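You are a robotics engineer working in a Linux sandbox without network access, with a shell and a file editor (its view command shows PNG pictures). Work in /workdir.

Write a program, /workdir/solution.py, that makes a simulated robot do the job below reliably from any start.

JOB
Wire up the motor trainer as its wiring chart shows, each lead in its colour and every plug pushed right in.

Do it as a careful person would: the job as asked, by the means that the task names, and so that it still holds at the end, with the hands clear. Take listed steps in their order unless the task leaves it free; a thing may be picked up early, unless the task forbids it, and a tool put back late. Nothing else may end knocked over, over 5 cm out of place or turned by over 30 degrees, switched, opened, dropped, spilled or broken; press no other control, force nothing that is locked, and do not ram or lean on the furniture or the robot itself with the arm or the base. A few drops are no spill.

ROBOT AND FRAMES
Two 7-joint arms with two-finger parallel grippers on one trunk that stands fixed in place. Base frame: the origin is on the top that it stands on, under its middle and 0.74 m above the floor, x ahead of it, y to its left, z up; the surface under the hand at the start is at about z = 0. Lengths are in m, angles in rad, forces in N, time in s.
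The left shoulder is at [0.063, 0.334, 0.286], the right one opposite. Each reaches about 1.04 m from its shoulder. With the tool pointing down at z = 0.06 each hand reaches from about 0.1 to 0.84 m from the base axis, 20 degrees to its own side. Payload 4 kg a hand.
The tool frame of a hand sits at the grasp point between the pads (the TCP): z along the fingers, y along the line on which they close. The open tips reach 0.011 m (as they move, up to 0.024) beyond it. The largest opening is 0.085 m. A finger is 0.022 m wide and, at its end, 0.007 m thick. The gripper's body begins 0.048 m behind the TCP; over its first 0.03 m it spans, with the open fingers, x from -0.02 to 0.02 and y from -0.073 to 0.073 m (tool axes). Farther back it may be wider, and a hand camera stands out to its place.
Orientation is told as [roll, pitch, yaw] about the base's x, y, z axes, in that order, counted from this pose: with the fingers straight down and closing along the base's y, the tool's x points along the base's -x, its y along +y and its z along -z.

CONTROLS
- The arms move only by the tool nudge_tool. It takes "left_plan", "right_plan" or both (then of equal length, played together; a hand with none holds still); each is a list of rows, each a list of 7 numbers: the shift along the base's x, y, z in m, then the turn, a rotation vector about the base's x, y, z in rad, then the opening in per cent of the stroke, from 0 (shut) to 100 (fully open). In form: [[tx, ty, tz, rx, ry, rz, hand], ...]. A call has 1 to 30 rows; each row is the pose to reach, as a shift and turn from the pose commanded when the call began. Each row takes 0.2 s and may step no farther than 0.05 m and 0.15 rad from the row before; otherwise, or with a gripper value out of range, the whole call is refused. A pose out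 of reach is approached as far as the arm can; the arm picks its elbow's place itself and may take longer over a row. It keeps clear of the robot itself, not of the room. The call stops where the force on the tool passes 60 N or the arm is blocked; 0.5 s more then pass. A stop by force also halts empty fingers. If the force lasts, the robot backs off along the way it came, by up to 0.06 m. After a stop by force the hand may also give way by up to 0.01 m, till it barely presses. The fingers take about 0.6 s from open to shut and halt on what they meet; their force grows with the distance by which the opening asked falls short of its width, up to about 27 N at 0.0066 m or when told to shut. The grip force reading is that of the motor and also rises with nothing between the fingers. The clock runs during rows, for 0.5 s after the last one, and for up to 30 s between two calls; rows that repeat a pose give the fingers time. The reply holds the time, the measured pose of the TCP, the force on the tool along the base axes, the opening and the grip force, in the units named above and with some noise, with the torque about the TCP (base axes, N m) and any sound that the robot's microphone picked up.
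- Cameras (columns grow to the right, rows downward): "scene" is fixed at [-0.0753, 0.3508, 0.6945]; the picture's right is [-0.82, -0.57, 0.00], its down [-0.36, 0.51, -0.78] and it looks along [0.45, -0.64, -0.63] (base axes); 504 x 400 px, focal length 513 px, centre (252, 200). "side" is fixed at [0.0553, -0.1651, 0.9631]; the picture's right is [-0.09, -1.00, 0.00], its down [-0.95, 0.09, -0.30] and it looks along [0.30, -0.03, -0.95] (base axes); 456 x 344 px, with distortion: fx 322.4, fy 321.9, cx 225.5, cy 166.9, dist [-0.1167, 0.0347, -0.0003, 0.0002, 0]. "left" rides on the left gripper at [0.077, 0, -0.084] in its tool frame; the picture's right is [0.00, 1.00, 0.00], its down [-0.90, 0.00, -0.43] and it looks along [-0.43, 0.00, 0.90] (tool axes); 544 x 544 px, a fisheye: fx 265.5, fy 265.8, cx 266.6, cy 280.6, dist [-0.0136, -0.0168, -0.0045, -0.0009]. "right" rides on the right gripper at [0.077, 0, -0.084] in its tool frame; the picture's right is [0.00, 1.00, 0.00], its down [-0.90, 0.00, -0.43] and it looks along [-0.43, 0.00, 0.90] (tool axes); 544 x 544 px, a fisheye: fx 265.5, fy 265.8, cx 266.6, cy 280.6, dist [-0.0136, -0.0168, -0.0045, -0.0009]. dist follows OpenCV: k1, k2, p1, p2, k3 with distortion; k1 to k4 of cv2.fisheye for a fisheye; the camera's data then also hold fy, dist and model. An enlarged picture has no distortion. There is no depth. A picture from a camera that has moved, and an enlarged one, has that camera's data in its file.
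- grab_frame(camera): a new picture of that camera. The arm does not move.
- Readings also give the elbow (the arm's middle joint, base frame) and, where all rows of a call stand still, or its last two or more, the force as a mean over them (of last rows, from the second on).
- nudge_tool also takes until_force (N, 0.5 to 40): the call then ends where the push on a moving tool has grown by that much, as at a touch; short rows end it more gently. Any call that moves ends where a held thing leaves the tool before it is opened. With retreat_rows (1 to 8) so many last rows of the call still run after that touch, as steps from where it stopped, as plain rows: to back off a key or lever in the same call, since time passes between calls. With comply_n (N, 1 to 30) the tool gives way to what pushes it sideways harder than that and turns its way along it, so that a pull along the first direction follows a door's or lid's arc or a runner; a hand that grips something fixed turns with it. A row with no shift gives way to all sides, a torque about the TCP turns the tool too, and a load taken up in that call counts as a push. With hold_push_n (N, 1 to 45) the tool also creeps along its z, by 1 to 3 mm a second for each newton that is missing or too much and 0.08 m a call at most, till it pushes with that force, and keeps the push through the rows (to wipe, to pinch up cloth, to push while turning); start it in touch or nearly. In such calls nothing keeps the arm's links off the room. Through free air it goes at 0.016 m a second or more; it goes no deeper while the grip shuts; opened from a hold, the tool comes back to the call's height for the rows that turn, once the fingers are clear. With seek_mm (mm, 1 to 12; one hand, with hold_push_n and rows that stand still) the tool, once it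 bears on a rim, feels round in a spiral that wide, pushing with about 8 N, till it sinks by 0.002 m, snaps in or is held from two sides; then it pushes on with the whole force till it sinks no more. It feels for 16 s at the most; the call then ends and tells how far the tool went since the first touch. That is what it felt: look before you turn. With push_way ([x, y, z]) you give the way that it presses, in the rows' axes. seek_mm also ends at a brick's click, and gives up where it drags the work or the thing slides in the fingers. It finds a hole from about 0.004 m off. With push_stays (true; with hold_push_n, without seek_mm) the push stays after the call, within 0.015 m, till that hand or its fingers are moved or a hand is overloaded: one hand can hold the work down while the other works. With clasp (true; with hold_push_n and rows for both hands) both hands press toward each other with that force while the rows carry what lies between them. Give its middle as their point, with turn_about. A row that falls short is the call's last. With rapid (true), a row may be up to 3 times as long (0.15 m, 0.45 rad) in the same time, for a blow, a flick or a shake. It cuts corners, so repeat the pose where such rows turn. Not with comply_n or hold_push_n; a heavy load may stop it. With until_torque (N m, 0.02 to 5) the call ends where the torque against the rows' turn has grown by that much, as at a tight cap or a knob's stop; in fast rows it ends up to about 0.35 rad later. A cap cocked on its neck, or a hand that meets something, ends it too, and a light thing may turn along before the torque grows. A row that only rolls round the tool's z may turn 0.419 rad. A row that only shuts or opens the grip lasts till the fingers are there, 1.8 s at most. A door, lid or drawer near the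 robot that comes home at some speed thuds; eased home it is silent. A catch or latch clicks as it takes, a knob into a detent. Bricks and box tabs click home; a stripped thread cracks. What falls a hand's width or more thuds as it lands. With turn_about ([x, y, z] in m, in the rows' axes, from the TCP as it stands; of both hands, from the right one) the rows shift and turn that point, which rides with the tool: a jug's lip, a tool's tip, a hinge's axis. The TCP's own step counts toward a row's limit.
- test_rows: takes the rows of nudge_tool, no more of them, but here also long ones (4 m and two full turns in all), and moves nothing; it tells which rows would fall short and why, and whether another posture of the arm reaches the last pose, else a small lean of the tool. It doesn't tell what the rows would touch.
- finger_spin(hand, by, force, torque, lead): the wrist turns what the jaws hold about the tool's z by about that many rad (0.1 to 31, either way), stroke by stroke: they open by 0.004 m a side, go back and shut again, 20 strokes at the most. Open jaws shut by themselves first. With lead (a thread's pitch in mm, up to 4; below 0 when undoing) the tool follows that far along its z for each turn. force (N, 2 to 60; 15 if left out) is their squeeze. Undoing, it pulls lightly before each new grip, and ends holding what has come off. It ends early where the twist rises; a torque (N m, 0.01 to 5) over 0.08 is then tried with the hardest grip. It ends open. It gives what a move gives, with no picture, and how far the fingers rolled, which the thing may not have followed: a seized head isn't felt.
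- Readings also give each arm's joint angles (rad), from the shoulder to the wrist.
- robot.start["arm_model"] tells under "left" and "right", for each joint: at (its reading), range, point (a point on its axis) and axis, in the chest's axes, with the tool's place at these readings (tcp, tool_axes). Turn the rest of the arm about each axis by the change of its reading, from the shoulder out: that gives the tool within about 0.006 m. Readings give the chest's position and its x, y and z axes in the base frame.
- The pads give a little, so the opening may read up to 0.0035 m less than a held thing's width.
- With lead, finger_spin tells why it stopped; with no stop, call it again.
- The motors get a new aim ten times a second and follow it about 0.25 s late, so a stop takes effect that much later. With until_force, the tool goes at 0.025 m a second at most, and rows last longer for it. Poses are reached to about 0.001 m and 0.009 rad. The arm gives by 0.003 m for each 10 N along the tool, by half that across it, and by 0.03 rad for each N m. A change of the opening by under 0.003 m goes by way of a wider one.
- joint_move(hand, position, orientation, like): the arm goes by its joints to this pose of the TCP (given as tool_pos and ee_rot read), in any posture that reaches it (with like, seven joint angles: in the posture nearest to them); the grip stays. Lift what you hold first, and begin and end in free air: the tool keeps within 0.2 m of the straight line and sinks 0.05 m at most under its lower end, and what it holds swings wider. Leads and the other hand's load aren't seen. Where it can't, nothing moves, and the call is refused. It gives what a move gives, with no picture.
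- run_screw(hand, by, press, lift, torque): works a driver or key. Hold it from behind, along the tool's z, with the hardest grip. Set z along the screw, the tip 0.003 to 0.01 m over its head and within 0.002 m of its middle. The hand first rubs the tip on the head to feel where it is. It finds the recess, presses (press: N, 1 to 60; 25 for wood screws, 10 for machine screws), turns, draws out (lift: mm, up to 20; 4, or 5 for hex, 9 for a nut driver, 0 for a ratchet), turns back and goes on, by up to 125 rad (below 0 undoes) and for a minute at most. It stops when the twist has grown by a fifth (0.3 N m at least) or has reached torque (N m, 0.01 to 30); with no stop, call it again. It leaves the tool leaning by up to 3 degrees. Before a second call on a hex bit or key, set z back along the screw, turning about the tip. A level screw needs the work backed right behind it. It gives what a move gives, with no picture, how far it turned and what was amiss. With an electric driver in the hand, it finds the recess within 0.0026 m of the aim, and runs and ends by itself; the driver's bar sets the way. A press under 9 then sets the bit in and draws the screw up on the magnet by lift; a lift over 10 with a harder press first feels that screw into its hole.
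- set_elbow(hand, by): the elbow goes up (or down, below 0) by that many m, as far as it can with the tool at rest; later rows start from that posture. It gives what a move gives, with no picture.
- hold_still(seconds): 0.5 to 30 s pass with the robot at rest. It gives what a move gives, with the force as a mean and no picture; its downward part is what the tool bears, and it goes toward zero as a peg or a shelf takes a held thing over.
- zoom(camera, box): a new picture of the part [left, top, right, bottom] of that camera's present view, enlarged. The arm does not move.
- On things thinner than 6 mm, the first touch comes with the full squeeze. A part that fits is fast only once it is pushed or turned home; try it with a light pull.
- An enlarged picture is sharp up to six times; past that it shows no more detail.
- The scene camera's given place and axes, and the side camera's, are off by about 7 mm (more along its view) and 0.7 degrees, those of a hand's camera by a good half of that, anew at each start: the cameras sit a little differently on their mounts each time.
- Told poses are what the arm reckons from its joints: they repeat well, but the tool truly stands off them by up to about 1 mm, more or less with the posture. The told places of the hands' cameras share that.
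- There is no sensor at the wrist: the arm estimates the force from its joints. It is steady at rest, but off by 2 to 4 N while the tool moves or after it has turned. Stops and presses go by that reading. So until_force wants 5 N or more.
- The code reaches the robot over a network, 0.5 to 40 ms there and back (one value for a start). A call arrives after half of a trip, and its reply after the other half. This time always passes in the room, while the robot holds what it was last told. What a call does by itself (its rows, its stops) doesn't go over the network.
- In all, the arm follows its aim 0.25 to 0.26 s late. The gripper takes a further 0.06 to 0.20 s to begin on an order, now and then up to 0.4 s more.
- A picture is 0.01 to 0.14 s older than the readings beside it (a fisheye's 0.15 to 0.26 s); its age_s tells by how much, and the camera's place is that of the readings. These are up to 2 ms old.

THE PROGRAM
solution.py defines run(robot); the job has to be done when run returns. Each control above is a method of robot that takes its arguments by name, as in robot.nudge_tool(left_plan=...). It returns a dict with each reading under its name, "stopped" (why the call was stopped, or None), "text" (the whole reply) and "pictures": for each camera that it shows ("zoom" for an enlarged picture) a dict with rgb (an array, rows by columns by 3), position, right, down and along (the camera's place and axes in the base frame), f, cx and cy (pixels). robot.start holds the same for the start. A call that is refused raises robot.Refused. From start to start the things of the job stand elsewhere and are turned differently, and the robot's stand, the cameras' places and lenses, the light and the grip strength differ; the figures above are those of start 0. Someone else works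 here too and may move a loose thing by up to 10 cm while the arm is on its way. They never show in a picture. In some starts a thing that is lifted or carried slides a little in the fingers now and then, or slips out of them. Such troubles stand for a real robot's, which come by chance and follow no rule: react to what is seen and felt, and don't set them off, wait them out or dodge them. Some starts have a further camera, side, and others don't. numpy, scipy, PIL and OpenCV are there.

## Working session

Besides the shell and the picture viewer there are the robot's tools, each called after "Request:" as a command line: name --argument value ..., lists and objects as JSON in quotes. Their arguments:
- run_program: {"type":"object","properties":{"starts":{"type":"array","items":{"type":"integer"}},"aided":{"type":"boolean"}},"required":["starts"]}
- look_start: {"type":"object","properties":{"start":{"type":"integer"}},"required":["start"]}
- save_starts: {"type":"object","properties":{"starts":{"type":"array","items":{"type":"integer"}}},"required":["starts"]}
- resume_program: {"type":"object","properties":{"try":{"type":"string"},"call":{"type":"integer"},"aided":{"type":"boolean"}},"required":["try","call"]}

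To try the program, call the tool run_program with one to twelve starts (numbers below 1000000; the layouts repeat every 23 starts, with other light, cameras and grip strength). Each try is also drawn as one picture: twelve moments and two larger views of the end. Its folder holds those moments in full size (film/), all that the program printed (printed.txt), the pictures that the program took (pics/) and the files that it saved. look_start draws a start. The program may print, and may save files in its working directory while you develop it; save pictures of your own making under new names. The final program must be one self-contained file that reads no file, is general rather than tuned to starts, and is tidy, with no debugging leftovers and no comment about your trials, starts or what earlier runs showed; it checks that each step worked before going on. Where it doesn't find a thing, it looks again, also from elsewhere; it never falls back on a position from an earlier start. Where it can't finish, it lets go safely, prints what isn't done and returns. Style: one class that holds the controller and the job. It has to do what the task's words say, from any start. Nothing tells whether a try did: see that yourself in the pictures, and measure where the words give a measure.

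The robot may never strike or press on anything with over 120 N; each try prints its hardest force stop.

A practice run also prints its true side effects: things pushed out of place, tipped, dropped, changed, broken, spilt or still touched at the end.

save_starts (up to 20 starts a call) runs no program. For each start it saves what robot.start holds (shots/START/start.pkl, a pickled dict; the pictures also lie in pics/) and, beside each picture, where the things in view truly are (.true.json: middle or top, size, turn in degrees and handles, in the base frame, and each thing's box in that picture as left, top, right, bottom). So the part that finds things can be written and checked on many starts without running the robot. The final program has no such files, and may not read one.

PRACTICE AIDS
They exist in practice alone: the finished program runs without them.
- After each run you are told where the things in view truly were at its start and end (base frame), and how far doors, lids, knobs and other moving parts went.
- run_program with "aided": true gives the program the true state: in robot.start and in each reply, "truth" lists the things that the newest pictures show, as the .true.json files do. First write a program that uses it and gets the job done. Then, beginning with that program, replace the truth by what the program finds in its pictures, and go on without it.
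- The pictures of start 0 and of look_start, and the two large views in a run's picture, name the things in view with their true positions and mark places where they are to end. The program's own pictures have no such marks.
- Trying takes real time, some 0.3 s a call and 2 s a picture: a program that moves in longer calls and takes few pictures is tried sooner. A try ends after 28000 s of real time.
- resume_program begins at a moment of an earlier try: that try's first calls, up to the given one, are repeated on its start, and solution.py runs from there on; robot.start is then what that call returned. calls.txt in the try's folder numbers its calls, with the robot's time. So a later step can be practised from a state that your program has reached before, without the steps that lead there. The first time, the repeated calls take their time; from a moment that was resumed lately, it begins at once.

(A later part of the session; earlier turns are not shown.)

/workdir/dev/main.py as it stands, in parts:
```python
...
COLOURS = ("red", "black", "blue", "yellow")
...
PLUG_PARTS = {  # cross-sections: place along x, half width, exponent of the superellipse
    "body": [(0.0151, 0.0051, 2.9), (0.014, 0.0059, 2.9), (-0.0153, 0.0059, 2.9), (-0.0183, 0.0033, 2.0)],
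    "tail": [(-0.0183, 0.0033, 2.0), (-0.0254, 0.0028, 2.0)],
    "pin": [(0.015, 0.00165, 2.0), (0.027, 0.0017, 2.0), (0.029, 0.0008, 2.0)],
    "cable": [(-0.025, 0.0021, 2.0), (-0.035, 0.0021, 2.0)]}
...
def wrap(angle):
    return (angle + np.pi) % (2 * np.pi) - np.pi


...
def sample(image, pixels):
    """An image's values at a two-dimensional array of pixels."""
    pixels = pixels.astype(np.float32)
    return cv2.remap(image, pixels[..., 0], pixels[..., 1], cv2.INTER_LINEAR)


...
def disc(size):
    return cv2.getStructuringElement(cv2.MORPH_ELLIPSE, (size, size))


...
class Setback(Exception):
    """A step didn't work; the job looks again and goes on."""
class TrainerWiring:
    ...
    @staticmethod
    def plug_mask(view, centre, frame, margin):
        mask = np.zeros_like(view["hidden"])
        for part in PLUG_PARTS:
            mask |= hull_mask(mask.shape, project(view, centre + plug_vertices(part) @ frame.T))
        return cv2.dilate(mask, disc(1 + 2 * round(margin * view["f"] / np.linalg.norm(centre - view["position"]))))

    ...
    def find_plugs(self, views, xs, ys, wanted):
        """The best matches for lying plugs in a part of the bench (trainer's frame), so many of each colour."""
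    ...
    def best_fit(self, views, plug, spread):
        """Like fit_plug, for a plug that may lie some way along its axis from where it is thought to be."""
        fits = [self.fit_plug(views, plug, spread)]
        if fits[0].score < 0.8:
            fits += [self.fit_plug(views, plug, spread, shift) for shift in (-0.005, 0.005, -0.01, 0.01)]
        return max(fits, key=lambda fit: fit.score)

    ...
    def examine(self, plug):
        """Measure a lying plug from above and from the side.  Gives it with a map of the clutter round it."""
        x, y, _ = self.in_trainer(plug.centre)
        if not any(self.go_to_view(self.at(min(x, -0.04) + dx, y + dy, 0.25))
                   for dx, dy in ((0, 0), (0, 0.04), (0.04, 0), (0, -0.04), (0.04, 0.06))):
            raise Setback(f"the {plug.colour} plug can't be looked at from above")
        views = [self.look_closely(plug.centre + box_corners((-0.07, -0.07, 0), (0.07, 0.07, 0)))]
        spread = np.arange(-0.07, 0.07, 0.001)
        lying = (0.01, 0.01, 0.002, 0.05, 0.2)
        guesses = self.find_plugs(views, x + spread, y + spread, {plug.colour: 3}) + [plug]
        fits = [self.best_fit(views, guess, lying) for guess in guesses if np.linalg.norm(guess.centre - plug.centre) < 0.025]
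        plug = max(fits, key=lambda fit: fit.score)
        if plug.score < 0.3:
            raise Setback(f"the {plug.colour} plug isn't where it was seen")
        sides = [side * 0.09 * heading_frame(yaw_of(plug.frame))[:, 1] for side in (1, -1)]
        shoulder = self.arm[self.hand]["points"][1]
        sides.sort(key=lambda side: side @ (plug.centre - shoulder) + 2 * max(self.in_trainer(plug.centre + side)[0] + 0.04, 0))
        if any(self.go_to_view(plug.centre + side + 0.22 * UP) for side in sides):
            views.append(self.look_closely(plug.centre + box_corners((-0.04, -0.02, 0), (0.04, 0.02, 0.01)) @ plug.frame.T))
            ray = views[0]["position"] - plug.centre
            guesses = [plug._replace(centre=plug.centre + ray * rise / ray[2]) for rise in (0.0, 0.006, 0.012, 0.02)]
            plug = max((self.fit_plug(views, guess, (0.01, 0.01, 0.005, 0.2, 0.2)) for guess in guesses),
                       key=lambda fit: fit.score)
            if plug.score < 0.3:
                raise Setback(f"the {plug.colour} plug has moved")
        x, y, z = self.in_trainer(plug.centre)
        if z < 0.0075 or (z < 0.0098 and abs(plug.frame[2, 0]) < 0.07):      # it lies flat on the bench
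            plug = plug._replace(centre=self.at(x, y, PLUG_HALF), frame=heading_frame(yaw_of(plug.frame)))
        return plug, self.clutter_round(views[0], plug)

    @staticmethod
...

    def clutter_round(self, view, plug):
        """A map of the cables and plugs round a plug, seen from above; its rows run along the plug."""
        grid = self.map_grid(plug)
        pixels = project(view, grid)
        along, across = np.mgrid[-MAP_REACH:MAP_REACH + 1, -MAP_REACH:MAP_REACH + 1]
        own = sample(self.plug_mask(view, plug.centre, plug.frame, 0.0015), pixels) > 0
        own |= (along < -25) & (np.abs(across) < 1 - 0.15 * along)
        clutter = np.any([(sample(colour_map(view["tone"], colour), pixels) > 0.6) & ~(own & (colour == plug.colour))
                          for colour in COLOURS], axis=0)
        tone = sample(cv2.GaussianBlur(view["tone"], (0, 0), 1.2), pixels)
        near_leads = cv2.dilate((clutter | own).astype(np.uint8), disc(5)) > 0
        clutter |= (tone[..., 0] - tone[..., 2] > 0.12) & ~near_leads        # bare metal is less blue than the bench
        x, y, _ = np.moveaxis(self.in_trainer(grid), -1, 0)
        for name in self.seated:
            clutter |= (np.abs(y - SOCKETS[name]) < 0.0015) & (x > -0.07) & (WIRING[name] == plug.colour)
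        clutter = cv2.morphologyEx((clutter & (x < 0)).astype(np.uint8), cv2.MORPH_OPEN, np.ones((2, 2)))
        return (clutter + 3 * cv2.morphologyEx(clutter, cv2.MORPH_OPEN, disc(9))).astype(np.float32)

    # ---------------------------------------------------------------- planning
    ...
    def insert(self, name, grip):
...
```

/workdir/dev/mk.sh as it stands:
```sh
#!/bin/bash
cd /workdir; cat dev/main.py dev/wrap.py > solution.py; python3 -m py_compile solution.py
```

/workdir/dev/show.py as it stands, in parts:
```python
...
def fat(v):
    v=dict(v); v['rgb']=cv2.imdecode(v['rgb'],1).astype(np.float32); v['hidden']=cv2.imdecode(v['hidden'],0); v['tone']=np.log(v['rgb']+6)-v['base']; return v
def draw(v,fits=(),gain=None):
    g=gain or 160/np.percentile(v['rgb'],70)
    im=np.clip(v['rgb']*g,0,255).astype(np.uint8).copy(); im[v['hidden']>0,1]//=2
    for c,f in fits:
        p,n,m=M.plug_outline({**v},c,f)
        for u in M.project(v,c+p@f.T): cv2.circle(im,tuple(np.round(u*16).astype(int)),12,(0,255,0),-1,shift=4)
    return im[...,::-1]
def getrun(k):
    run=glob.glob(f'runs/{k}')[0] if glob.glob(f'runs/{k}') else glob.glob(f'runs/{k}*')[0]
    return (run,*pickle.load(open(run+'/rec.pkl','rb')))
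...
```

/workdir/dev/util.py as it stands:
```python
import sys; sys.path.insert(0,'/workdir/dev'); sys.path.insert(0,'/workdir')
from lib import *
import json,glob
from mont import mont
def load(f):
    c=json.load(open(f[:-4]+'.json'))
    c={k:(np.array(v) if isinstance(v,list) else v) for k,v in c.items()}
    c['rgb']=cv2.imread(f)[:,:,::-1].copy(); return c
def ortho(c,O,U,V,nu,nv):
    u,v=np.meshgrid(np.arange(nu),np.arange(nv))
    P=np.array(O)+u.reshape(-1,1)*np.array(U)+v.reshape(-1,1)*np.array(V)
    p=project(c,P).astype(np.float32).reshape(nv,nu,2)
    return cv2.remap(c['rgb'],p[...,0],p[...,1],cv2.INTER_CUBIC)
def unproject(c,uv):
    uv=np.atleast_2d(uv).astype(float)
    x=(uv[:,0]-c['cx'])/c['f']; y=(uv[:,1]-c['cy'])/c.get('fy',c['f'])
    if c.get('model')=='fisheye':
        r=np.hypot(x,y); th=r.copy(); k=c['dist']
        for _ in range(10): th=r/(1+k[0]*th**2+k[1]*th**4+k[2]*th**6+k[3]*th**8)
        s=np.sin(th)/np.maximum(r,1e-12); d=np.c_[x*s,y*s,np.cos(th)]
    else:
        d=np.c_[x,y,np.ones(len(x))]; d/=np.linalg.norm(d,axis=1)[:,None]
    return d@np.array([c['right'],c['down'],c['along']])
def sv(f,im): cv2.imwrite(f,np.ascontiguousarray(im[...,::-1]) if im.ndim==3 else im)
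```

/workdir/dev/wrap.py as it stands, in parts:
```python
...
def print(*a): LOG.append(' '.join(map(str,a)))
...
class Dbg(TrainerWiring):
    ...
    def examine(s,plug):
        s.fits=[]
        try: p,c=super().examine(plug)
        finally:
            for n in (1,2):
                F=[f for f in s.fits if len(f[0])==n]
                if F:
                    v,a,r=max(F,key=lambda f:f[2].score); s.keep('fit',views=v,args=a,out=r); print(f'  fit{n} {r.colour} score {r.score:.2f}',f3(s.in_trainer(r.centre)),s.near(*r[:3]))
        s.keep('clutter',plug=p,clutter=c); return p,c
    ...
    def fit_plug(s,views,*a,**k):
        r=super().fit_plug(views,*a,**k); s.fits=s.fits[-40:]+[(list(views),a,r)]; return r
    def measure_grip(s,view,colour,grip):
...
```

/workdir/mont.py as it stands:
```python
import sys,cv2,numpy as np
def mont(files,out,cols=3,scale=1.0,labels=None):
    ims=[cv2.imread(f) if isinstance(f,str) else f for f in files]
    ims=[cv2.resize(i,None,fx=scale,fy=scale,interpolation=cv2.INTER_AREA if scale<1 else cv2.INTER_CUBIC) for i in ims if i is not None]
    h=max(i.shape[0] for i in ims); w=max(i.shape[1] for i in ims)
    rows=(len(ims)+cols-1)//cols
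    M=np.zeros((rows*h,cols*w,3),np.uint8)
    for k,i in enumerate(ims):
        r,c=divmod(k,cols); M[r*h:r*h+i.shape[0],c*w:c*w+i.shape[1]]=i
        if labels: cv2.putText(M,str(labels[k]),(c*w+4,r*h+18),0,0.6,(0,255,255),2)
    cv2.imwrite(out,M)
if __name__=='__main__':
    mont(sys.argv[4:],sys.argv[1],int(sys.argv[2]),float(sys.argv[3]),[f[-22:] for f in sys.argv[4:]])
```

View /workdir/v/a.png

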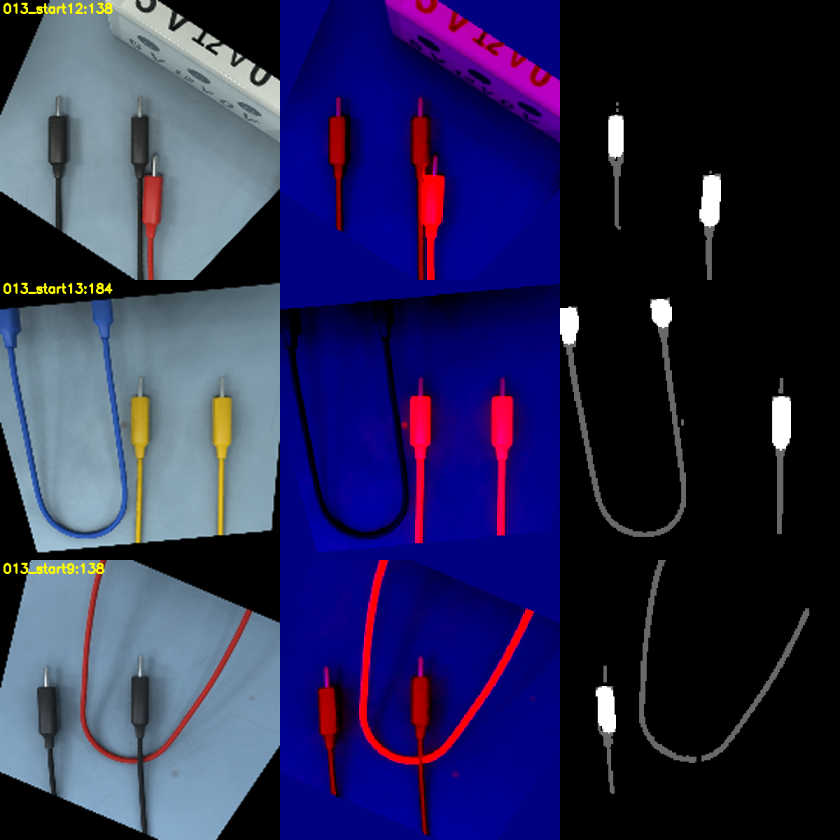

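```bash
cd /workdir; python3 - <<'E'
s=open('dev/main.py').read()
def rep(a,b):
    global s
    assert s.count(a)==1,(s.count(a),a)
    s=s.replace(a,b)
rep('''        tone = sample(cv2.GaussianBlur(view["tone"], (0, 0), 1.2), pixels)
        near_leads = cv2.dilate((clutter | own).astype(np.uint8), disc(5)) > 0
        clutter |= (tone[..., 0] - tone[..., 2] > 0.12) & ~near_leads        # bare metal is less blue than the bench
''','')
rep('''        lying = (0.01, 0.01, 0.002, 0.05, 0.2)
        guesses = self.find_plugs(views, x + spread, y + spread, {plug.colour: 3}) + [plug]
        fits = [self.best_fit(views, guess, lying) for guess in guesses if np.linalg.norm(guess.centre - plug.centre) < 0.025]
        plug = max(fits, key=lambda fit: fit.score)
        if plug.score < 0.3:
            raise Setback(f"the {plug.colour} plug isn't where it was seen")
''','''        guesses = self.find_plugs(views, x + spread, y + spread, dict.fromkeys(COLOURS, 2)) + [plug]
        nearby = [self.best_fit(views, guess, (0.01, 0.01, 0.002, 0.05, 0.2)) for guess in guesses]
        plug = max((fit for fit, guess in zip(nearby, guesses)
                    if guess.colour == plug.colour and np.linalg.norm(guess.centre - plug.centre) < 0.025), key=lambda fit: fit.score)
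        if plug.score < 0.3:
            raise Setback(f"the {plug.colour} plug isn't where it was seen")
''')
rep('''        return plug, self.clutter_round(views[0], plug)
''','''        neighbours = [fit for fit in nearby if fit.score > 0.5 and np.linalg.norm((fit.centre - plug.centre)[:2]) > 0.01]
        return plug, self.clutter_round(views[0], plug, neighbours)
''')
rep('def clutter_round(self, view, plug):','def clutter_round(self, view, plug, neighbours):')
rep('''        return (clutter + 3 * cv2.morphologyEx(clutter, cv2.MORPH_OPEN, disc(9))).astype(np.float32)
''','''        rigid = cv2.morphologyEx(clutter, cv2.MORPH_OPEN, disc(9))
        for other in neighbours:
            rigid |= sample(self.plug_mask(view, other.centre, other.frame, 0, ["body", "pin"]), pixels)
        return np.maximum(clutter, 4 * rigid).astype(np.float32)
''')
rep('''    def plug_mask(view, centre, frame, margin):
        mask = np.zeros_like(view["hidden"])
        for part in PLUG_PARTS:''','''    def plug_mask(view, centre, frame, margin, parts=PLUG_PARTS):
        mask = np.zeros_like(view["hidden"])
        for part in parts:''')
open('dev/main.py','w').write(s)
w=open('dev/wrap.py').read()
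w=w.replace("F=[f for f in s.fits if len(f[0])==n]","F=[f for f in s.fits if len(f[0])==n and f[2].colour==plug.colour and np.linalg.norm(f[2].centre-plug.centre)<0.03]").replace("s.fits[-40:]","s.fits[-80:]")
open('dev/wrap.py','w').write(w)
E
bash dev/mk.sh
```

```text
(no output)
```

Request:
run_program --starts '[1,3,4,5,6,14,15]' --aided true

```text
start 1: the program ran to its end; ended at 371 s after 238 calls; force stops 0; side effects: none; picture: runs/014_start1/film.png
truly, at the start (base frame, m): black lead middle [0.189, 0.042, 0.003]; black plug middle [0.274, 0.096, 0.006], turned -73.0 degrees; black plug middle [0.29, 0.044, 0.006], turned -73.0 degrees; red lead middle [0.249, -0.055, 0.003]; red plug middle [0.348, -0.037, 0.006], turned -95.0 degrees; red plug middle [0.343, -0.091, 0.006], turned -95.0 degrees; blue lead middle [0.215, -0.134, 0.003]; blue plug middle [0.315, -0.134, 0.006], turned -105.0 degrees; blue plug middle [0.301, -0.186, 0.006], turned -105.0 degrees; yellow lead middle [0.199, -0.264, 0.003]; yellow plug middle [0.299, -0.272, 0.006], turned -110.0 degrees; yellow plug middle [0.281, -0.323, 0.006], turned -110.0 degrees; wiring chart middle [0.597, -0.095, 0.133], turned -90.0 degrees; blue upper arm middle [0.298, 0.317, 0.131], turned to 43.0 degrees (shut 30.0, open 120.0); training arm turntable middle [0.325, 0.284, 0.079], turned to 40.0 degrees (shut -60.0, open 60.0); green forearm middle [0.267, 0.354, 0.163], turned to -96.0 degrees (shut -105.0, open 20.0)
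truly, at the end (base frame, m): black lead middle [0.289, -0.011, 0.02]; black plug middle [0.382, 0.025, 0.036], turned -90.0 degrees; black plug middle [0.382, -0.065, 0.036], turned -90.0 degrees; red lead middle [0.29, 0.003, 0.02]; red plug middle [0.382, 0.06, 0.036], turned -90.0 degrees; red plug middle [0.382, -0.03, 0.036], turned -90.0 degrees; blue lead middle [0.287, -0.168, 0.02]; blue plug middle [0.382, -0.14, 0.036], turned -90.0 degrees; blue plug middle [0.382, -0.195, 0.036], turned -90.0 degrees; yellow lead middle [0.29, -0.168, 0.023]; yellow plug middle [0.382, -0.105, 0.036], turned -90.0 degrees; yellow plug middle [0.382, -0.23, 0.036], turned -89.0 degrees
truly, parts that move: blue upper arm turns from 30 (shut) to 120 (open) degrees: 43 at the start, 43 to 43 on the way, 43 at the end; training arm turntable turns from -60 (shut) to 60 (open) degrees: 40 at the start, 40 to 40 on the way, 40 at the end; green forearm turns from -105 (shut) to 20 (open) degrees: -96 at the start, -96 to -96 on the way, -96 at the end; orange claw turns from -80 (shut) to 80 (open) degrees: 45 at the start, 45 to 45 on the way, 45 at the end
all eight plugs are in | seeks 0 pops 0 refused 0

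start 3: the program ran to its end; ended at 362 s after 233 calls; force stops 0; side effects: none; picture: runs/014_start3/film.png
truly, at the start (base frame, m): black lead middle [0.181, 0.016, 0.003]; black plug middle [0.272, 0.058, 0.006], turned -81.0 degrees; black plug middle [0.281, 0.005, 0.006], turned -81.0 degrees; red lead middle [0.249, -0.05, 0.003]; red plug middle [0.349, -0.044, 0.006], turned -102.0 degrees; red plug middle [0.338, -0.096, 0.006], turned -102.0 degrees; blue lead middle [0.228, -0.18, 0.003]; blue plug middle [0.328, -0.171, 0.006], turned -100.0 degrees; blue plug middle [0.319, -0.224, 0.006], turned -100.0 degrees; yellow lead middle [0.192, -0.283, 0.003]; yellow plug middle [0.29, -0.303, 0.006], turned -117.0 degrees; yellow plug middle [0.266, -0.351, 0.006], turned -117.0 degrees; wiring chart middle [0.597, -0.145, 0.133], turned -90.0 degrees; training arm turntable middle [0.325, 0.234, 0.079], turned to 40.0 degrees (shut -60.0, open 60.0); blue upper arm middle [0.298, 0.267, 0.131], turned to 43.0 degrees (shut 30.0, open 120.0)
truly, at the end (base frame, m): black lead middle [0.288, -0.07, 0.022]; black plug middle [0.382, -0.025, 0.036], turned -90.0 degrees; black plug middle [0.382, -0.115, 0.036], turned -90.0 degrees; red lead middle [0.288, -0.036, 0.02]; red plug middle [0.382, 0.01, 0.036], turned -90.0 degrees; red plug middle [0.382, -0.08, 0.036], turned -90.0 degrees; blue lead middle [0.287, -0.218, 0.02]; blue plug middle [0.382, -0.19, 0.036], turned -90.0 degrees; blue plug middle [0.382, -0.245, 0.036], turned -90.0 degrees; yellow lead middle [0.29, -0.217, 0.023]; yellow plug middle [0.382, -0.155, 0.036], turned -90.0 degrees; yellow plug middle [0.382, -0.28, 0.036], turned -90.0 degrees
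truly, parts that move: training arm turntable turns from -60 (shut) to 60 (open) degrees: 40 at the start, 40 to 40 on the way, 40 at the end; blue upper arm turns from 30 (shut) to 120 (open) degrees: 43 at the start, 43 to 43 on the way, 43 at the end; green forearm turns from -105 (shut) to 20 (open) degrees: -96 at the start, -96 to -96 on the way, -96 at the end; orange claw turns from -80 (shut) to 80 (open) degrees: 45 at the start, 45 to 45 on the way, 45 at the end
all eight plugs are in | seeks 0 pops 0 refused 0

start 4: the program ran to its end; ended at 365 s after 233 calls; force stops 0; side effects: none; picture: runs/014_start4/film.png
truly, at the start (base frame, m): black lead middle [0.197, 0.03, 0.003]; black plug middle [0.283, 0.083, 0.006], turned -74.0 degrees; black plug middle [0.298, 0.032, 0.006], turned -74.0 degrees; red lead middle [0.247, -0.049, 0.003]; red plug middle [0.346, -0.032, 0.006], turned -96.0 degrees; red plug middle [0.34, -0.086, 0.006], turned -96.0 degrees; blue lead middle [0.205, -0.167, 0.003]; blue plug middle [0.3, -0.135, 0.006], turned -87.0 degrees; blue plug middle [0.303, -0.189, 0.006], turned -87.0 degrees; yellow lead middle [0.244, -0.281, 0.003]; yellow plug middle [0.344, -0.27, 0.006], turned -99.0 degrees; yellow plug middle [0.335, -0.323, 0.006], turned -99.0 degrees; wiring chart middle [0.594, -0.093, 0.133], turned -88.0 degrees; blue upper arm middle [0.298, 0.318, 0.131], turned to 43.0 degrees (shut 30.0, open 120.0); training arm turntable middle [0.325, 0.284, 0.079], turned to 40.0 degrees (shut -60.0, open 60.0)
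truly, at the end (base frame, m): black lead middle [0.289, -0.011, 0.021]; black plug middle [0.382, 0.025, 0.036], turned -90.0 degrees; black plug middle [0.382, -0.065, 0.036], turned -90.0 degrees; red lead middle [0.29, 0.003, 0.02]; red plug middle [0.382, 0.06, 0.036], turned -90.0 degrees; red plug middle [0.382, -0.03, 0.036], turned -90.0 degrees; blue lead middle [0.287, -0.167, 0.02]; blue plug middle [0.382, -0.14, 0.036], turned -90.0 degrees; blue plug middle [0.382, -0.195, 0.036], turned -90.0 degrees; yellow lead middle [0.29, -0.167, 0.023]; yellow plug middle [0.382, -0.105, 0.036], turned -90.0 degrees; yellow plug middle [0.382, -0.23, 0.036], turned -90.0 degrees
truly, parts that move: blue upper arm turns from 30 (shut) to 120 (open) degrees: 43 at the start, 43 to 43 on the way, 43 at the end; training arm turntable turns from -60 (shut) to 60 (open) degrees: 40 at the start, 40 to 40 on the way, 40 at the end; green forearm turns from -105 (shut) to 20 (open) degrees: -96 at the start, -96 to -96 on the way, -96 at the end; orange claw turns from -80 (shut) to 80 (open) degrees: 45 at the start, 45 to 45 on the way, 45 at the end
all eight plugs are in | seeks 0 pops 0 refused 0

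start 5: the program ran to its end; ended at 485 s after 319 calls; force stops 0; side effects: none; picture: runs/014_start5/film.png
truly, at the start (base frame, m): black lead middle [0.25, 0.038, 0.003]; black plug middle [0.343, 0.076, 0.006], turned -83.0 degrees; black plug middle [0.349, 0.022, 0.006], turned -83.0 degrees; red lead middle [0.171, -0.056, 0.003]; red plug middle [0.265, -0.02, 0.006], turned -85.0 degrees; red plug middle [0.27, -0.074, 0.006], turned -85.0 degrees; blue lead middle [0.231, -0.177, 0.003]; blue plug middle [0.327, -0.148, 0.006], turned -88.0 degrees; blue plug middle [0.328, -0.202, 0.006], turned -88.0 degrees; yellow lead middle [0.167, -0.238, 0.003]; yellow plug middle [0.268, -0.239, 0.006], turned -106.0 degrees; yellow plug middle [0.253, -0.291, 0.006], turned -106.0 degrees; wiring chart middle [0.598, -0.056, 0.133], turned -89.0 degrees; blue upper arm middle [0.298, 0.318, 0.131], turned to 43.0 degrees (shut 30.0, open 120.0); training arm turntable middle [0.325, 0.284, 0.079], turned to 40.0 degrees (shut -60.0, open 60.0); green forearm middle [0.267, 0.354, 0.163], turned to -96.0 degrees (shut -105.0, open 20.0)
truly, at the end (base frame, m): black lead middle [0.289, -0.01, 0.021]; black plug middle [0.382, 0.025, 0.036], turned -90.0 degrees; black plug middle [0.382, -0.065, 0.036], turned -90.0 degrees; red lead middle [0.289, 0.003, 0.019]; red plug middle [0.382, 0.06, 0.036], turned -89.0 degrees; red plug middle [0.382, -0.03, 0.036], turned -90.0 degrees; blue lead middle [0.287, -0.167, 0.02]; blue plug middle [0.382, -0.14, 0.036], turned -90.0 degrees; blue plug middle [0.382, -0.195, 0.036], turned -90.0 degrees; yellow lead middle [0.29, -0.167, 0.023]; yellow plug middle [0.382, -0.105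, 0.036], turned -90.0 degrees; yellow plug middle [0.382, -0.23, 0.036], turned -90.0 degrees
truly, parts that move: blue upper arm turns from 30 (shut) to 120 (open) degrees: 43 at the start, 43 to 43 on the way, 43 at the end; training arm turntable turns from -60 (shut) to 60 (open) degrees: 40 at the start, 40 to 40 on the way, 40 at the end; green forearm turns from -105 (shut) to 20 (open) degrees: -96 at the start, -96 to -96 on the way, -96 at the end; orange claw turns from -80 (shut) to 80 (open) degrees: 45 at the start, 45 to 45 on the way, 45 at the end
setback: the fingers don't hold the black plug alone
setback: the fingers don't hold the black plug alone
setback: the red plug isn't seen as it should lie between the fingers
setback: the black plug had to be set aside first
all eight plugs are in | seeks 0 pops 0 refused 0

start 6: the program ran to its end; ended at 403 s after 254 calls; force stops 0; side effects: none; picture: runs/014_start6/film.png
truly, at the start (base frame, m): black lead middle [0.284, 0.08, 0.003]; black plug middle [0.384, 0.074, 0.006], turned -109.0 degrees; black plug middle [0.366, 0.023, 0.006], turned -109.0 degrees; red lead middle [0.274, -0.053, 0.003]; red plug middle [0.369, -0.02, 0.006], turned -86.0 degrees; red plug middle [0.372, -0.074, 0.006], turned -86.0 degrees; blue lead middle [0.241, -0.117, 0.003]; blue plug middle [0.341, -0.123, 0.006], turned -109.0 degrees; blue plug middle [0.323, -0.174, 0.006], turned -110.0 degrees; yellow lead middle [0.29, -0.254, 0.003]; yellow plug middle [0.39, -0.24, 0.006], turned -98.0 degrees; yellow plug middle [0.382, -0.294, 0.006], turned -98.0 degrees; wiring chart middle [0.647, -0.095, 0.133], turned -90.0 degrees; training arm turntable middle [0.375,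 0.284, 0.079], turned to 40.0 degrees (shut -60.0, open 60.0); blue upper arm middle [0.348, 0.317, 0.131], turned to 43.0 degrees (shut 30.0, open 120.0); green forearm middle [0.317, 0.354, 0.163], turned to -96.0 degrees (shut -105.0, open 20.0)
truly, at the end (base frame, m): black lead middle [0.34, -0.007, 0.02]; black plug middle [0.432, 0.025, 0.036], turned -91.0 degrees; black plug middle [0.432, -0.065, 0.036], turned -90.0 degrees; red lead middle [0.338, 0.007, 0.022]; red plug middle [0.432, 0.06, 0.036], turned -90.0 degrees; red plug middle [0.432, -0.03, 0.036], turned -90.0 degrees; blue lead middle [0.337, -0.168, 0.02]; blue plug middle [0.432, -0.14, 0.036], turned -90.0 degrees; blue plug middle [0.432, -0.195, 0.036], turned -90.0 degrees; yellow lead middle [0.34, -0.167, 0.023]; yellow plug middle [0.432, -0.105, 0.036], turned -90.0 degrees; yellow plug middle [0.432, -0.23, 0.036], turned -90.0 degrees
truly, parts that move: training arm turntable turns from -60 (shut) to 60 (open) degrees: 40 at the start, 40 to 40 on the way, 40 at the end; blue upper arm turns from 30 (shut) to 120 (open) degrees: 43 at the start, 43 to 43 on the way, 43 at the end; green forearm turns from -105 (shut) to 20 (open) degrees: -96 at the start, -96 to -96 on the way, -96 at the end; orange claw turns from -80 (shut) to 80 (open) degrees: 45 at the start, 45 to 45 on the way, 45 at the end
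setback: the red plug had to be set aside first
all eight plugs are in | seeks 0 pops 0 refused 0

start 14: the program ran to its end; ended at 370 s after 233 calls; force stops 0; side effects: none; picture: runs/014_start14/film.png
truly, at the start (base frame, m): black lead middle [0.165, 0.044, 0.003]; black plug middle [0.26, 0.076, 0.006], turned -87.0 degrees; black plug middle [0.263, 0.022, 0.006], turned -87.0 degrees; red lead middle [0.199, -0.077, 0.003]; red plug middle [0.292, -0.038, 0.006], turned -83.0 degrees; red plug middle [0.299, -0.091, 0.006], turned -83.0 degrees; blue lead middle [0.236, -0.165, 0.003]; blue plug middle [0.33, -0.13, 0.006], turned -85.0 degrees; blue plug middle [0.335, -0.184, 0.006], turned -85.0 degrees; yellow lead middle [0.22, -0.333, 0.003]; yellow plug middle [0.298, -0.27, 0.006], turned -67.0 degrees; yellow plug middle [0.319, -0.32, 0.006], turned -67.0 degrees; wiring chart middle [0.589, -0.099, 0.133], turned -90.0 degrees; blue upper arm middle [0.298, 0.317, 0.131], turned to 43.0 degrees (shut 30.0, open 120.0); training arm turntable middle [0.325, 0.284, 0.079], turned to 40.0 degrees (shut -60.0, open 60.0); green forearm middle [0.267, 0.354, 0.163], turned to -96.0 degrees (shut -105.0, open 20.0)
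truly, at the end (base frame, m): black lead middle [0.289, -0.011, 0.021]; black plug middle [0.382, 0.025, 0.036], turned -90.0 degrees; black plug middle [0.382, -0.065, 0.036], turned -90.0 degrees; red lead middle [0.29, 0.002, 0.02]; red plug middle [0.382, 0.06, 0.036], turned -90.0 degrees; red plug middle [0.382, -0.03, 0.036], turned -90.0 degrees; blue lead middle [0.287, -0.168, 0.02]; blue plug middle [0.382, -0.14, 0.036], turned -90.0 degrees; blue plug middle [0.382, -0.195, 0.036], turned -90.0 degrees; yellow lead middle [0.29, -0.167, 0.023]; yellow plug middle [0.382, -0.105, 0.036], turned -90.0 degrees; yellow plug middle [0.382, -0.23, 0.036], turned -90.0 degrees
truly, parts that move: blue upper arm turns from 30 (shut) to 120 (open) degrees: 43 at the start, 43 to 43 on the way, 43 at the end; training arm turntable turns from -60 (shut) to 60 (open) degrees: 40 at the start, 40 to 40 on the way, 40 at the end; green forearm turns from -105 (shut) to 20 (open) degrees: -96 at the start, -96 to -96 on the way, -96 at the end; orange claw turns from -80 (shut) to 80 (open) degrees: 45 at the start, 45 to 45 on the way, 45 at the end
all eight plugs are in | seeks 0 pops 0 refused 0

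start 15: the program ran to its end; ended at 364 s after 233 calls; force stops 0; side effects: none; picture: runs/014_start15/film.png
truly, at the start (base frame, m): black lead middle [0.202, 0.107, 0.003]; black plug middle [0.303, 0.111, 0.006], turned -104.0 degrees; black plug middle [0.29, 0.058, 0.006], turned -104.0 degrees; red lead middle [0.193, -0.017, 0.003]; red plug middle [0.288, 0.015, 0.006], turned -87.0 degrees; red plug middle [0.291, -0.039, 0.006], turned -87.0 degrees; blue lead middle [0.194, -0.104, 0.003]; blue plug middle [0.294, -0.108, 0.006], turned -108.0 degrees; blue plug middle [0.278, -0.159, 0.006], turned -108.0 degrees; yellow lead middle [0.186, -0.283, 0.003]; yellow plug middle [0.267, -0.223, 0.006], turned -69.0 degrees; yellow plug middle [0.286, -0.274, 0.006], turned -69.0 degrees; wiring chart middle [0.604, -0.107, 0.133], turned -90.0 degrees; training arm turntable middle [0.325, 0.284, 0.079], turned to 40.0 degrees (shut -60.0, open 60.0); blue upper arm middle [0.298, 0.317, 0.131], turned to 43.0 degrees (shut 30.0, open 120.0)
truly, at the end (base frame, m): black lead middle [0.288, -0.02, 0.022]; black plug middle [0.382, 0.025, 0.036], turned -90.0 degrees; black plug middle [0.382, -0.065, 0.036], turned -90.0 degrees; red lead middle [0.288, 0.015, 0.02]; red plug middle [0.382, 0.06, 0.036], turned -90.0 degrees; red plug middle [0.382, -0.03, 0.036], turned -90.0 degrees; blue lead middle [0.287, -0.168, 0.021]; blue plug middle [0.382, -0.14, 0.036], turned -90.0 degrees; blue plug middle [0.382, -0.195, 0.036], turned -90.0 degrees; yellow lead middle [0.291, -0.167, 0.02]; yellow plug middle [0.382, -0.105, 0.036], turned -90.0 degrees; yellow plug middle [0.382, -0.23, 0.036], turned -90.0 degrees
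truly, parts that move: training arm turntable turns from -60 (shut) to 60 (open) degrees: 40 at the start, 40 to 40 on the way, 40 at the end; blue upper arm turns from 30 (shut) to 120 (open) degrees: 43 at the start, 43 to 43 on the way, 43 at the end; green forearm turns from -105 (shut) to 20 (open) degrees: -96 at the start, -96 to -96 on the way, -96 at the end; orange claw turns from -80 (shut) to 80 (open) degrees: 45 at the start, 45 to 45 on the way, 45 at the end
all eight plugs are in | seeks 0 pops 0 refused 0
```

```bash
cd /workdir; grep -v '^   #' runs/014_start5/log.txt | grep -v '  found\|socket\|depth' | cut -c1-170 | grep -B8 -A0 setback; echo; grep -v '^   #' runs/014_start6/log.txt | grep -v '  found\|socket\|depth' | cut -c1-170 | grep -B8 -A8 setback; grep -B4 setback runs/014_start5/log.txt | grep '^   #' | cut -c1-200; grep -h 'held' runs/014*/log.txt | awk '{print $2,$4}' | sort | awk '{a[$1]=a[$1]" "$2} END{for(k in a)print k,a[k]}'
```

```text
  exit [0.0, 0.0]
  held red score 0.87 err [-0.5, -0.5, -0.3] yaw 0.6/0.0 pitch -0.1/0 z [0.03, 0.042]
  lineup hole [-0.0, 0.4, 0.6] grip [-4.2, -0.0, 20.1] -> [-4.7, -0.1, 19.8] turn [-0.0, -0.0, -0.5]
the red plug snapped into V+
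MOVE black [-43.0, 119.0] yaw 8 -> GND hind 1.08 cost 0.06 ('left', -0.004, 0.0, False, None) 0.1s
  fit1 black score 0.95 [-47.0, 117.3, 3.9] err [-0.0, 0.0, -2.0] yaw 6.4/6.0 pitch -0.4/0 z [0.0, 0.012]
  fit2 black score 0.86 [-46.9, 117.3, 7.0] err [0.1, 0.0, 1.0] yaw 6.5/6.0 pitch 0.5/0 z [0.0, 0.012]
  WAY 0.39 ('left', -0.001, 0.0, False, None) landing [4.0, -0.0]
setback: the fingers don't hold the black plug alone
MOVE black [-44.0, 120.0] yaw 8 -> GND hind 1.08 cost 0.44 ('left', -0.007, 0.0, False, None) 0.1s
  fit1 black score 0.97 [-46.9, 118.2, 4.2] err [0.0, -0.1, -1.7] yaw 4.4/4.0 pitch -1.2/0 z [0.0, 0.012]
  fit2 black score 0.90 [-47.0, 118.2, 6.0] err [-0.1, -0.1, 0.0] yaw 4.5/4.0 pitch 0.5/0 z [0.0, 0.012]
  WAY 0.96 ('left', -0.007, 0.0, False, None) landing [10.0, -0.0]
setback: the fingers don't hold the black plug alone
MOVE red [-83.0, 110.0] yaw 8 -> 12V hind 1.85 cost 0.05 ('left', -0.004, 0.0, False, None) 0.2s
  fit1 red score 1.00 [-85.7, 108.4, 7.2] err [-0.7, 0.1, 1.3] yaw 5.4/5.0 pitch 0.7/0 z [0.0, 0.013]
  fit2 red score 0.99 [-85.6, 108.4, 7.5] err [-0.6, 0.1, 1.5] yaw 5.3/5.0 pitch 0.5/0 z [0.0, 0.013]
  WAY 0.33 ('left', -0.004, 0.0, False, None) landing [-0.0, -5.0]
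  exit [-0.0, -8.0]
  held red score 0.27 err [-22.7, 0.1, -10.2] yaw 0.2/-1.0 pitch -0.2/-6 z [0.037, 0.055]
setback: the red plug isn't seen as it should lie between the fingers
--
  exit [0.0, 0.0]
  held black score 0.60 err [3.1, 0.2, -0.9] yaw -0.8/1.0 pitch -1.3/0 z [0.029, 0.045]
  lineup hole [-0.0, 0.4, 0.8] grip [-13.2, -0.0, 19.4] -> [-14.8, 0.1, 19.6] turn [0.0, -1.2, 1.0]
the black plug snapped into GND
MOVE black [-38.0, 191.0] yaw 38 -> 0V hind 0.44 cost 0.27 ('right', -0.001, 0.0, False, None) 0.1s
  fit1 black score 1.00 [-42.2, 186.8, 6.9] err [1.5, 1.0, 0.0] yaw 29.1/29.0 pitch 0.1/0 z [0.0, 0.015]
  fit2 black score 0.83 [-41.9, 186.9, 11.1] err [2.0, 1.0, 4.2] yaw 29.0/29.0 pitch -3.4/0 z [0.0, 0.015]
  WAY 5.75 ('right', -0.031, 0.0, False, 1.0) landing [6.0, 0.0]
setback: the black plug had to be set aside first

  exit [0.0, 0.0]
  held black score 0.64 err [1.5, 1.2, 0.3] yaw 0.4/0.0 pitch -0.7/0 z [0.029, 0.043]
  lineup hole [-0.0, 0.5, 1.4] grip [-3.5, -0.0, 20.3] -> [-4.2, 0.7, 19.8] turn [-0.0, -0.5, -0.4]
the black plug snapped into 0V
MOVE red [-26.0, 92.0] yaw -7 -> 12V hind 0.43 cost 5.66 ('right', -0.031, 0.0, False, 1.0) 0.2s
  fit1 red score 1.00 [-28.1, 90.3, 5.0] err [0.6, 0.8, -0.9] yaw -6.5/-7.0 pitch 0.2/0 z [0.0, 0.012]
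  fit2 red score 0.97 [-28.3, 90.3, 6.8] err [0.4, 0.8, 0.9] yaw -6.5/-7.0 pitch 0.6/0 z [0.0, 0.012]
  WAY 5.66 ('right', -0.031, 0.0, False, 1.0) landing [0.0, 0.0]
setback: the red plug had to be set aside first
MOVE red [-74.0, 150.0] yaw 38 -> 12V hind 0.31 cost 0.06 ('right', -0.004, 0.0, False, None) 0.1s
  fit1 red score 1.00 [-76.1, 146.8, 7.6] err [0.9, 1.1, 0.7] yaw 35.4/35.0 pitch 0.1/0 z [0.0, 0.014]
  fit2 red score 0.99 [-76.0, 146.9, 8.9] err [1.0, 1.2, 1.9] yaw 35.4/35.0 pitch 0.3/0 z [0.0, 0.014]
  WAY 0.07 ('right', -0.004, 0.0, False, None) landing [0.0, 0.0]
  exit [0.0, 0.0]
  held red score 0.84 err [1.1, 0.6, 0.1] yaw 0.9/1.0 pitch -0.0/0 z [0.03, 0.044]
  lineup hole [-0.0, 0.4, 1.4] grip [-4.1, 0.0, 19.5] -> [-4.0, 0.8, 18.8] turn [0.0, -0.0, -0.4]
the red plug snapped into 12V
   #164 nudge l t=271.4 [0.3502, 0.022, 0.0279] [0.002, -0.002, 0.108] F [-0.7, -0.4, 0.2] w 0.02 {'until_force': 6}  
   #165 nudge l t=272.2 [0.3458, 0.0216, 0.0277] [0.002, -0.004, 0.108] F [-0.9, 0.9, 0.1] w 0.02 {'until_force': 7}  
   #166 nudge l t=277.9 [0.3457, 0.0215, 0.0277] [0.002, -0.003, 0.117] F [-0.5, 1.3, 2.0] w 0.0147   
   #167 nudge l t=279.0 [0.3457, 0.0215, 0.0277] [0.002, -0.003, 0.117] F [-0.5, 1.3, 1.8] w 0.0195   
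   #182 nudge l t=298.2 [0.3495, 0.023, 0.0276] [-0.002, -0.002, 0.079] F [-0.1, -1.2, 1.3] w 0.0195 {'until_force': 6}  
   #183 nudge l t=299.3 [0.3394, 0.0224, 0.0275] [-0.002, -0.004, 0.079] F [0.5, 1.6, 0.4] w 0.0195 {'until_force': 7}  
   #184 nudge l t=305.0 [0.3398, 0.0215, 0.0283] [-0.002, -0.004, 0.079] F [0.9, 1.7, 1.2] w 0.0152   
   #185 nudge l t=306.3 [0.3398, 0.0215, 0.0283] [-0.002, -0.004, 0.079] F [0.8, 1.0, 0.4] w 0.02   
   #205 nudge l t=334.7 [0.3483, 0.0602, 0.0576] [-0.004, 0.002, 0.002] F [-1.0, -0.5, 2.3] w 0.012   
   #206 nudge l t=335.8 [0.3484, 0.06, 0.0581] [-0.004, 0.002, 0.004] F [-0.6, -0.4, 1.4] w 0.012   
   #207 zoom
   #276 nudge r t=434.4 [0.3264, 0.0778, 0.0266] [-0.002, -0.004, 0.503] F [1.1, -0.1, -1.3] w 0.0056   
   #277 nudge r t=438.1 [0.2744, 0.0518, 0.0259] [0.0, -0.005, 0.0] F [-0.2, -2.9, 9.9] w 0.0056   
   #278 nudge r t=439.6 [0.2739, 0.0515, 0.026] [0.0, -0.005, -0.002] F [-0.1, 0.7, 0.3] w 0.02   
   #279 nudge r t=441.1 [0.2745, 0.0522, 0.1404] [-0.002, 0.0, 0.0] F [-0.1, 0.0, -0.4] w 0.02   
red  0.27 0.73 0.83 0.84 0.84 0.85 0.85 0.86 0.86 0.86 0.87 0.87 0.87 0.87 0.89
yellow  0.85 0.85 0.86 0.86 0.86 0.86 0.86 0.87 0.87 0.87 0.88 0.89 0.90 0.91
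black  0.57 0.60 0.64 0.66 0.70 0.71 0.72 0.72 0.73 0.73 0.73 0.79 0.79 0.81 0.81
blue  0.64 0.76 0.77 0.79 0.80 0.82 0.83 0.85 0.86 0.86 0.86 0.87 0.87 0.91
```

```bash
cd /workdir; rm -f v/a.png; sed -n '/#190 /,/#213 /p' runs/014_start5/log.txt | grep -v found | cut -c1-200; python3 - <<'E'
import sys; sys.path.insert(0,'dev')
from show import *
run,rec,log=getrun('014_start5')
ims=[];lab=[]
for r in rec:
    if 155<r['n']<245 and r['kind']=='fit' and len(r['views'])==1:
        ims.append(draw(fat(r['views'][-1]),[r['out'][1:3]])); lab.append(str(r['n']))
mont(ims,'v/a.png',3,0.7,lab)
E
```

```text
   #190 zoom
   #191 zoom
MOVE red [-83.0, 110.0] yaw 8 -> 12V hind 1.85 cost 0.05 ('left', -0.004, 0.0, False, None) 0.2s
   #192 joint l t=313.9 [0.3874, 0.0149, 0.1648] [-0.002, -0.002, 0.004] F [0.1, 1.6, -0.1] w 0.02  ('q', [0.518, 0.524, -0.363, 1.691, 0.216, 0.965, 2.178], [0.53, 0.52, -0.35, 1.69, 0.21, 0.97, 2.19
   #193 nudge l t=314.8 [0.3874, 0.0145, 0.1648] [0.0, -0.002, 0.004] F [0.6, 1.4, 0.5] w 0.02   
   #194 zoom
   #195 joint l t=317.4 [0.3775, 0.1033, 0.1421] [-0.002, -0.002, 0.004] F [-0.3, 2.5, 1.4] w 0.02  ('q', [0.339, 0.438, -0.377, 1.936, 0.218, 0.805, 2.304], [0.35, 0.44, -0.36, 1.93, 0.21, 0.81, 2.31
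   #196 nudge l t=318.3 [0.3776, 0.1028, 0.1419] [0.0, -0.002, 0.004] F [-0.1, 2.3, 0.6] w 0.02   
   #197 zoom
  fit1 red score 1.00 [-85.7, 108.4, 7.2] err [-0.7, 0.1, 1.3] yaw 5.4/5.0 pitch 0.7/0 z [0.0, 0.013]
  fit2 red score 0.99 [-85.6, 108.4, 7.5] err [-0.6, 0.1, 1.5] yaw 5.3/5.0 pitch 0.5/0 z [0.0, 0.013]
  WAY 0.33 ('left', -0.004, 0.0, False, None) landing [-0.0, -5.0]
   #198 joint l t=321.1 [0.3042, 0.0119, 0.1396] [0.002, 0.004, 0.087] F [0.0, 1.5, 0.2] w 0.02  ('q', [0.639, 0.466, -0.377, 1.897, 0.225, 0.822, 1.922], [0.65, 0.46, -0.36, 1.9, 0.22, 0.82, 1.92]) 
   #199 nudge l t=322.7 [0.305, 0.0075, 0.0728] [0.002, 0.003, 0.096] F [-0.8, 0.9, 1.6] w 0.0   
   #200 nudge l t=324.6 [0.305, 0.0076, 0.0398] [0.002, 0.003, 0.096] F [0.5, 1.0, -2.3] w 0.0 {'until_force': 6}  
   #201 nudge l t=325.3 [0.3043, 0.013, 0.0403] [0.0, 0.003, 0.096] F [-0.2, -0.8, 1.0] w 0.0 {'until_force': 7}  
   #202 nudge l t=326.4 [0.3043, 0.013, 0.0403] [0.002, 0.003, 0.096] F [-0.6, -1.0, 0.5] w 0.02   
   #203 nudge l t=327.7 [0.3037, 0.0128, 0.0277] [0.002, 0.003, 0.096] F [0.5, -0.2, -0.1] w 0.02 {'until_force': 6}  
   #204 nudge l t=331.6 [0.3044, 0.0123, 0.0279] [0.002, 0.003, 0.096] F [0.1, 0.0, 0.9] w 0.012   
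  exit [-0.0, -8.0]
   #205 nudge l t=334.7 [0.3483, 0.0602, 0.0576] [-0.004, 0.002, 0.002] F [-1.0, -0.5, 2.3] w 0.012   
   #206 nudge l t=335.8 [0.3484, 0.06, 0.0581] [-0.004, 0.002, 0.004] F [-0.6, -0.4, 1.4] w 0.012   
   #207 zoom
  held red score 0.27 err [-22.7, 0.1, -10.2] yaw 0.2/-1.0 pitch -0.2/-6 z [0.037, 0.055]
setback: the red plug isn't seen as it should lie between the fingers
   #208 nudge l t=337.8 [0.2948, 0.0594, 0.0584] [-0.004, 0.002, 0.002] F [1.0, -1.7, 0.2] w 0.012   
   #209 nudge l t=339.6 [0.2947, 0.0592, 0.0285] [-0.004, 0.002, 0.004] F [-0.5, 2.7, 0.3] w 0.012 {'until_force': 6}  
   #210 nudge l t=340.9 [0.2947, 0.0593, 0.0285] [-0.004, 0.002, 0.004] F [-1.0, 1.9, -0.3] w 0.0195   
   #211 nudge l t=342.2 [0.2946, 0.0592, 0.1395] [-0.004, 0.0, 0.004] F [-1.6, 2.2, 0.1] w 0.0195   
   #212 joint l t=344.5 [0.3214, -0.0955, 0.2351] [0.002, -0.003, 0.003] F [-1.6, 1.9, -0.8] w 0.0195  ('q', [0.74, 0.555, -0.464, 1.405, 0.257, 1.241, 1.909], [0.75, 0.55, -0.45, 1.41, 0.24, 1.24, 1.
   #213 nudge l t=345.4 [0.3215, -0.0953, 0.235] [0.002, -0.003, 0.003] F [-1.9, 1.6, -0.7] w 0.0195   
```

View /workdir/v/a.png

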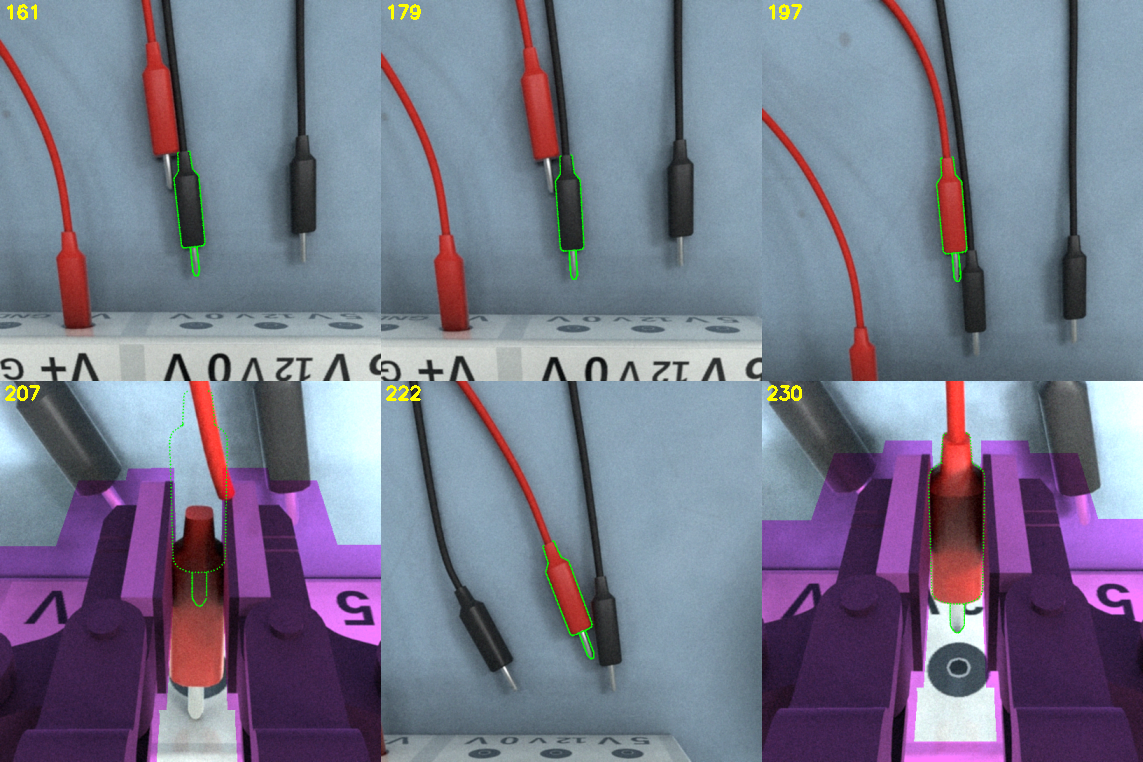

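```bash
cd /workdir; rm -f v/a.png; python3 - <<'E'
import sys; sys.path.insert(0,'dev')
from util import *
P=sorted(glob.glob('runs/014_start5/pics/*_left.png'))[:3]+['runs/014_start5/pics/000_scene.png']
print(P)
ims=[cv2.resize(cv2.imread(p),(544,544)) for p in P]
mont(ims,'v/a.png',2,1,[p[-12:] for p in P])
E
```

```text
['runs/014_start5/pics/000_left.png', 'runs/014_start5/pics/006_left.png', 'runs/014_start5/pics/010_left.png', 'runs/014_start5/pics/000_scene.png']
```

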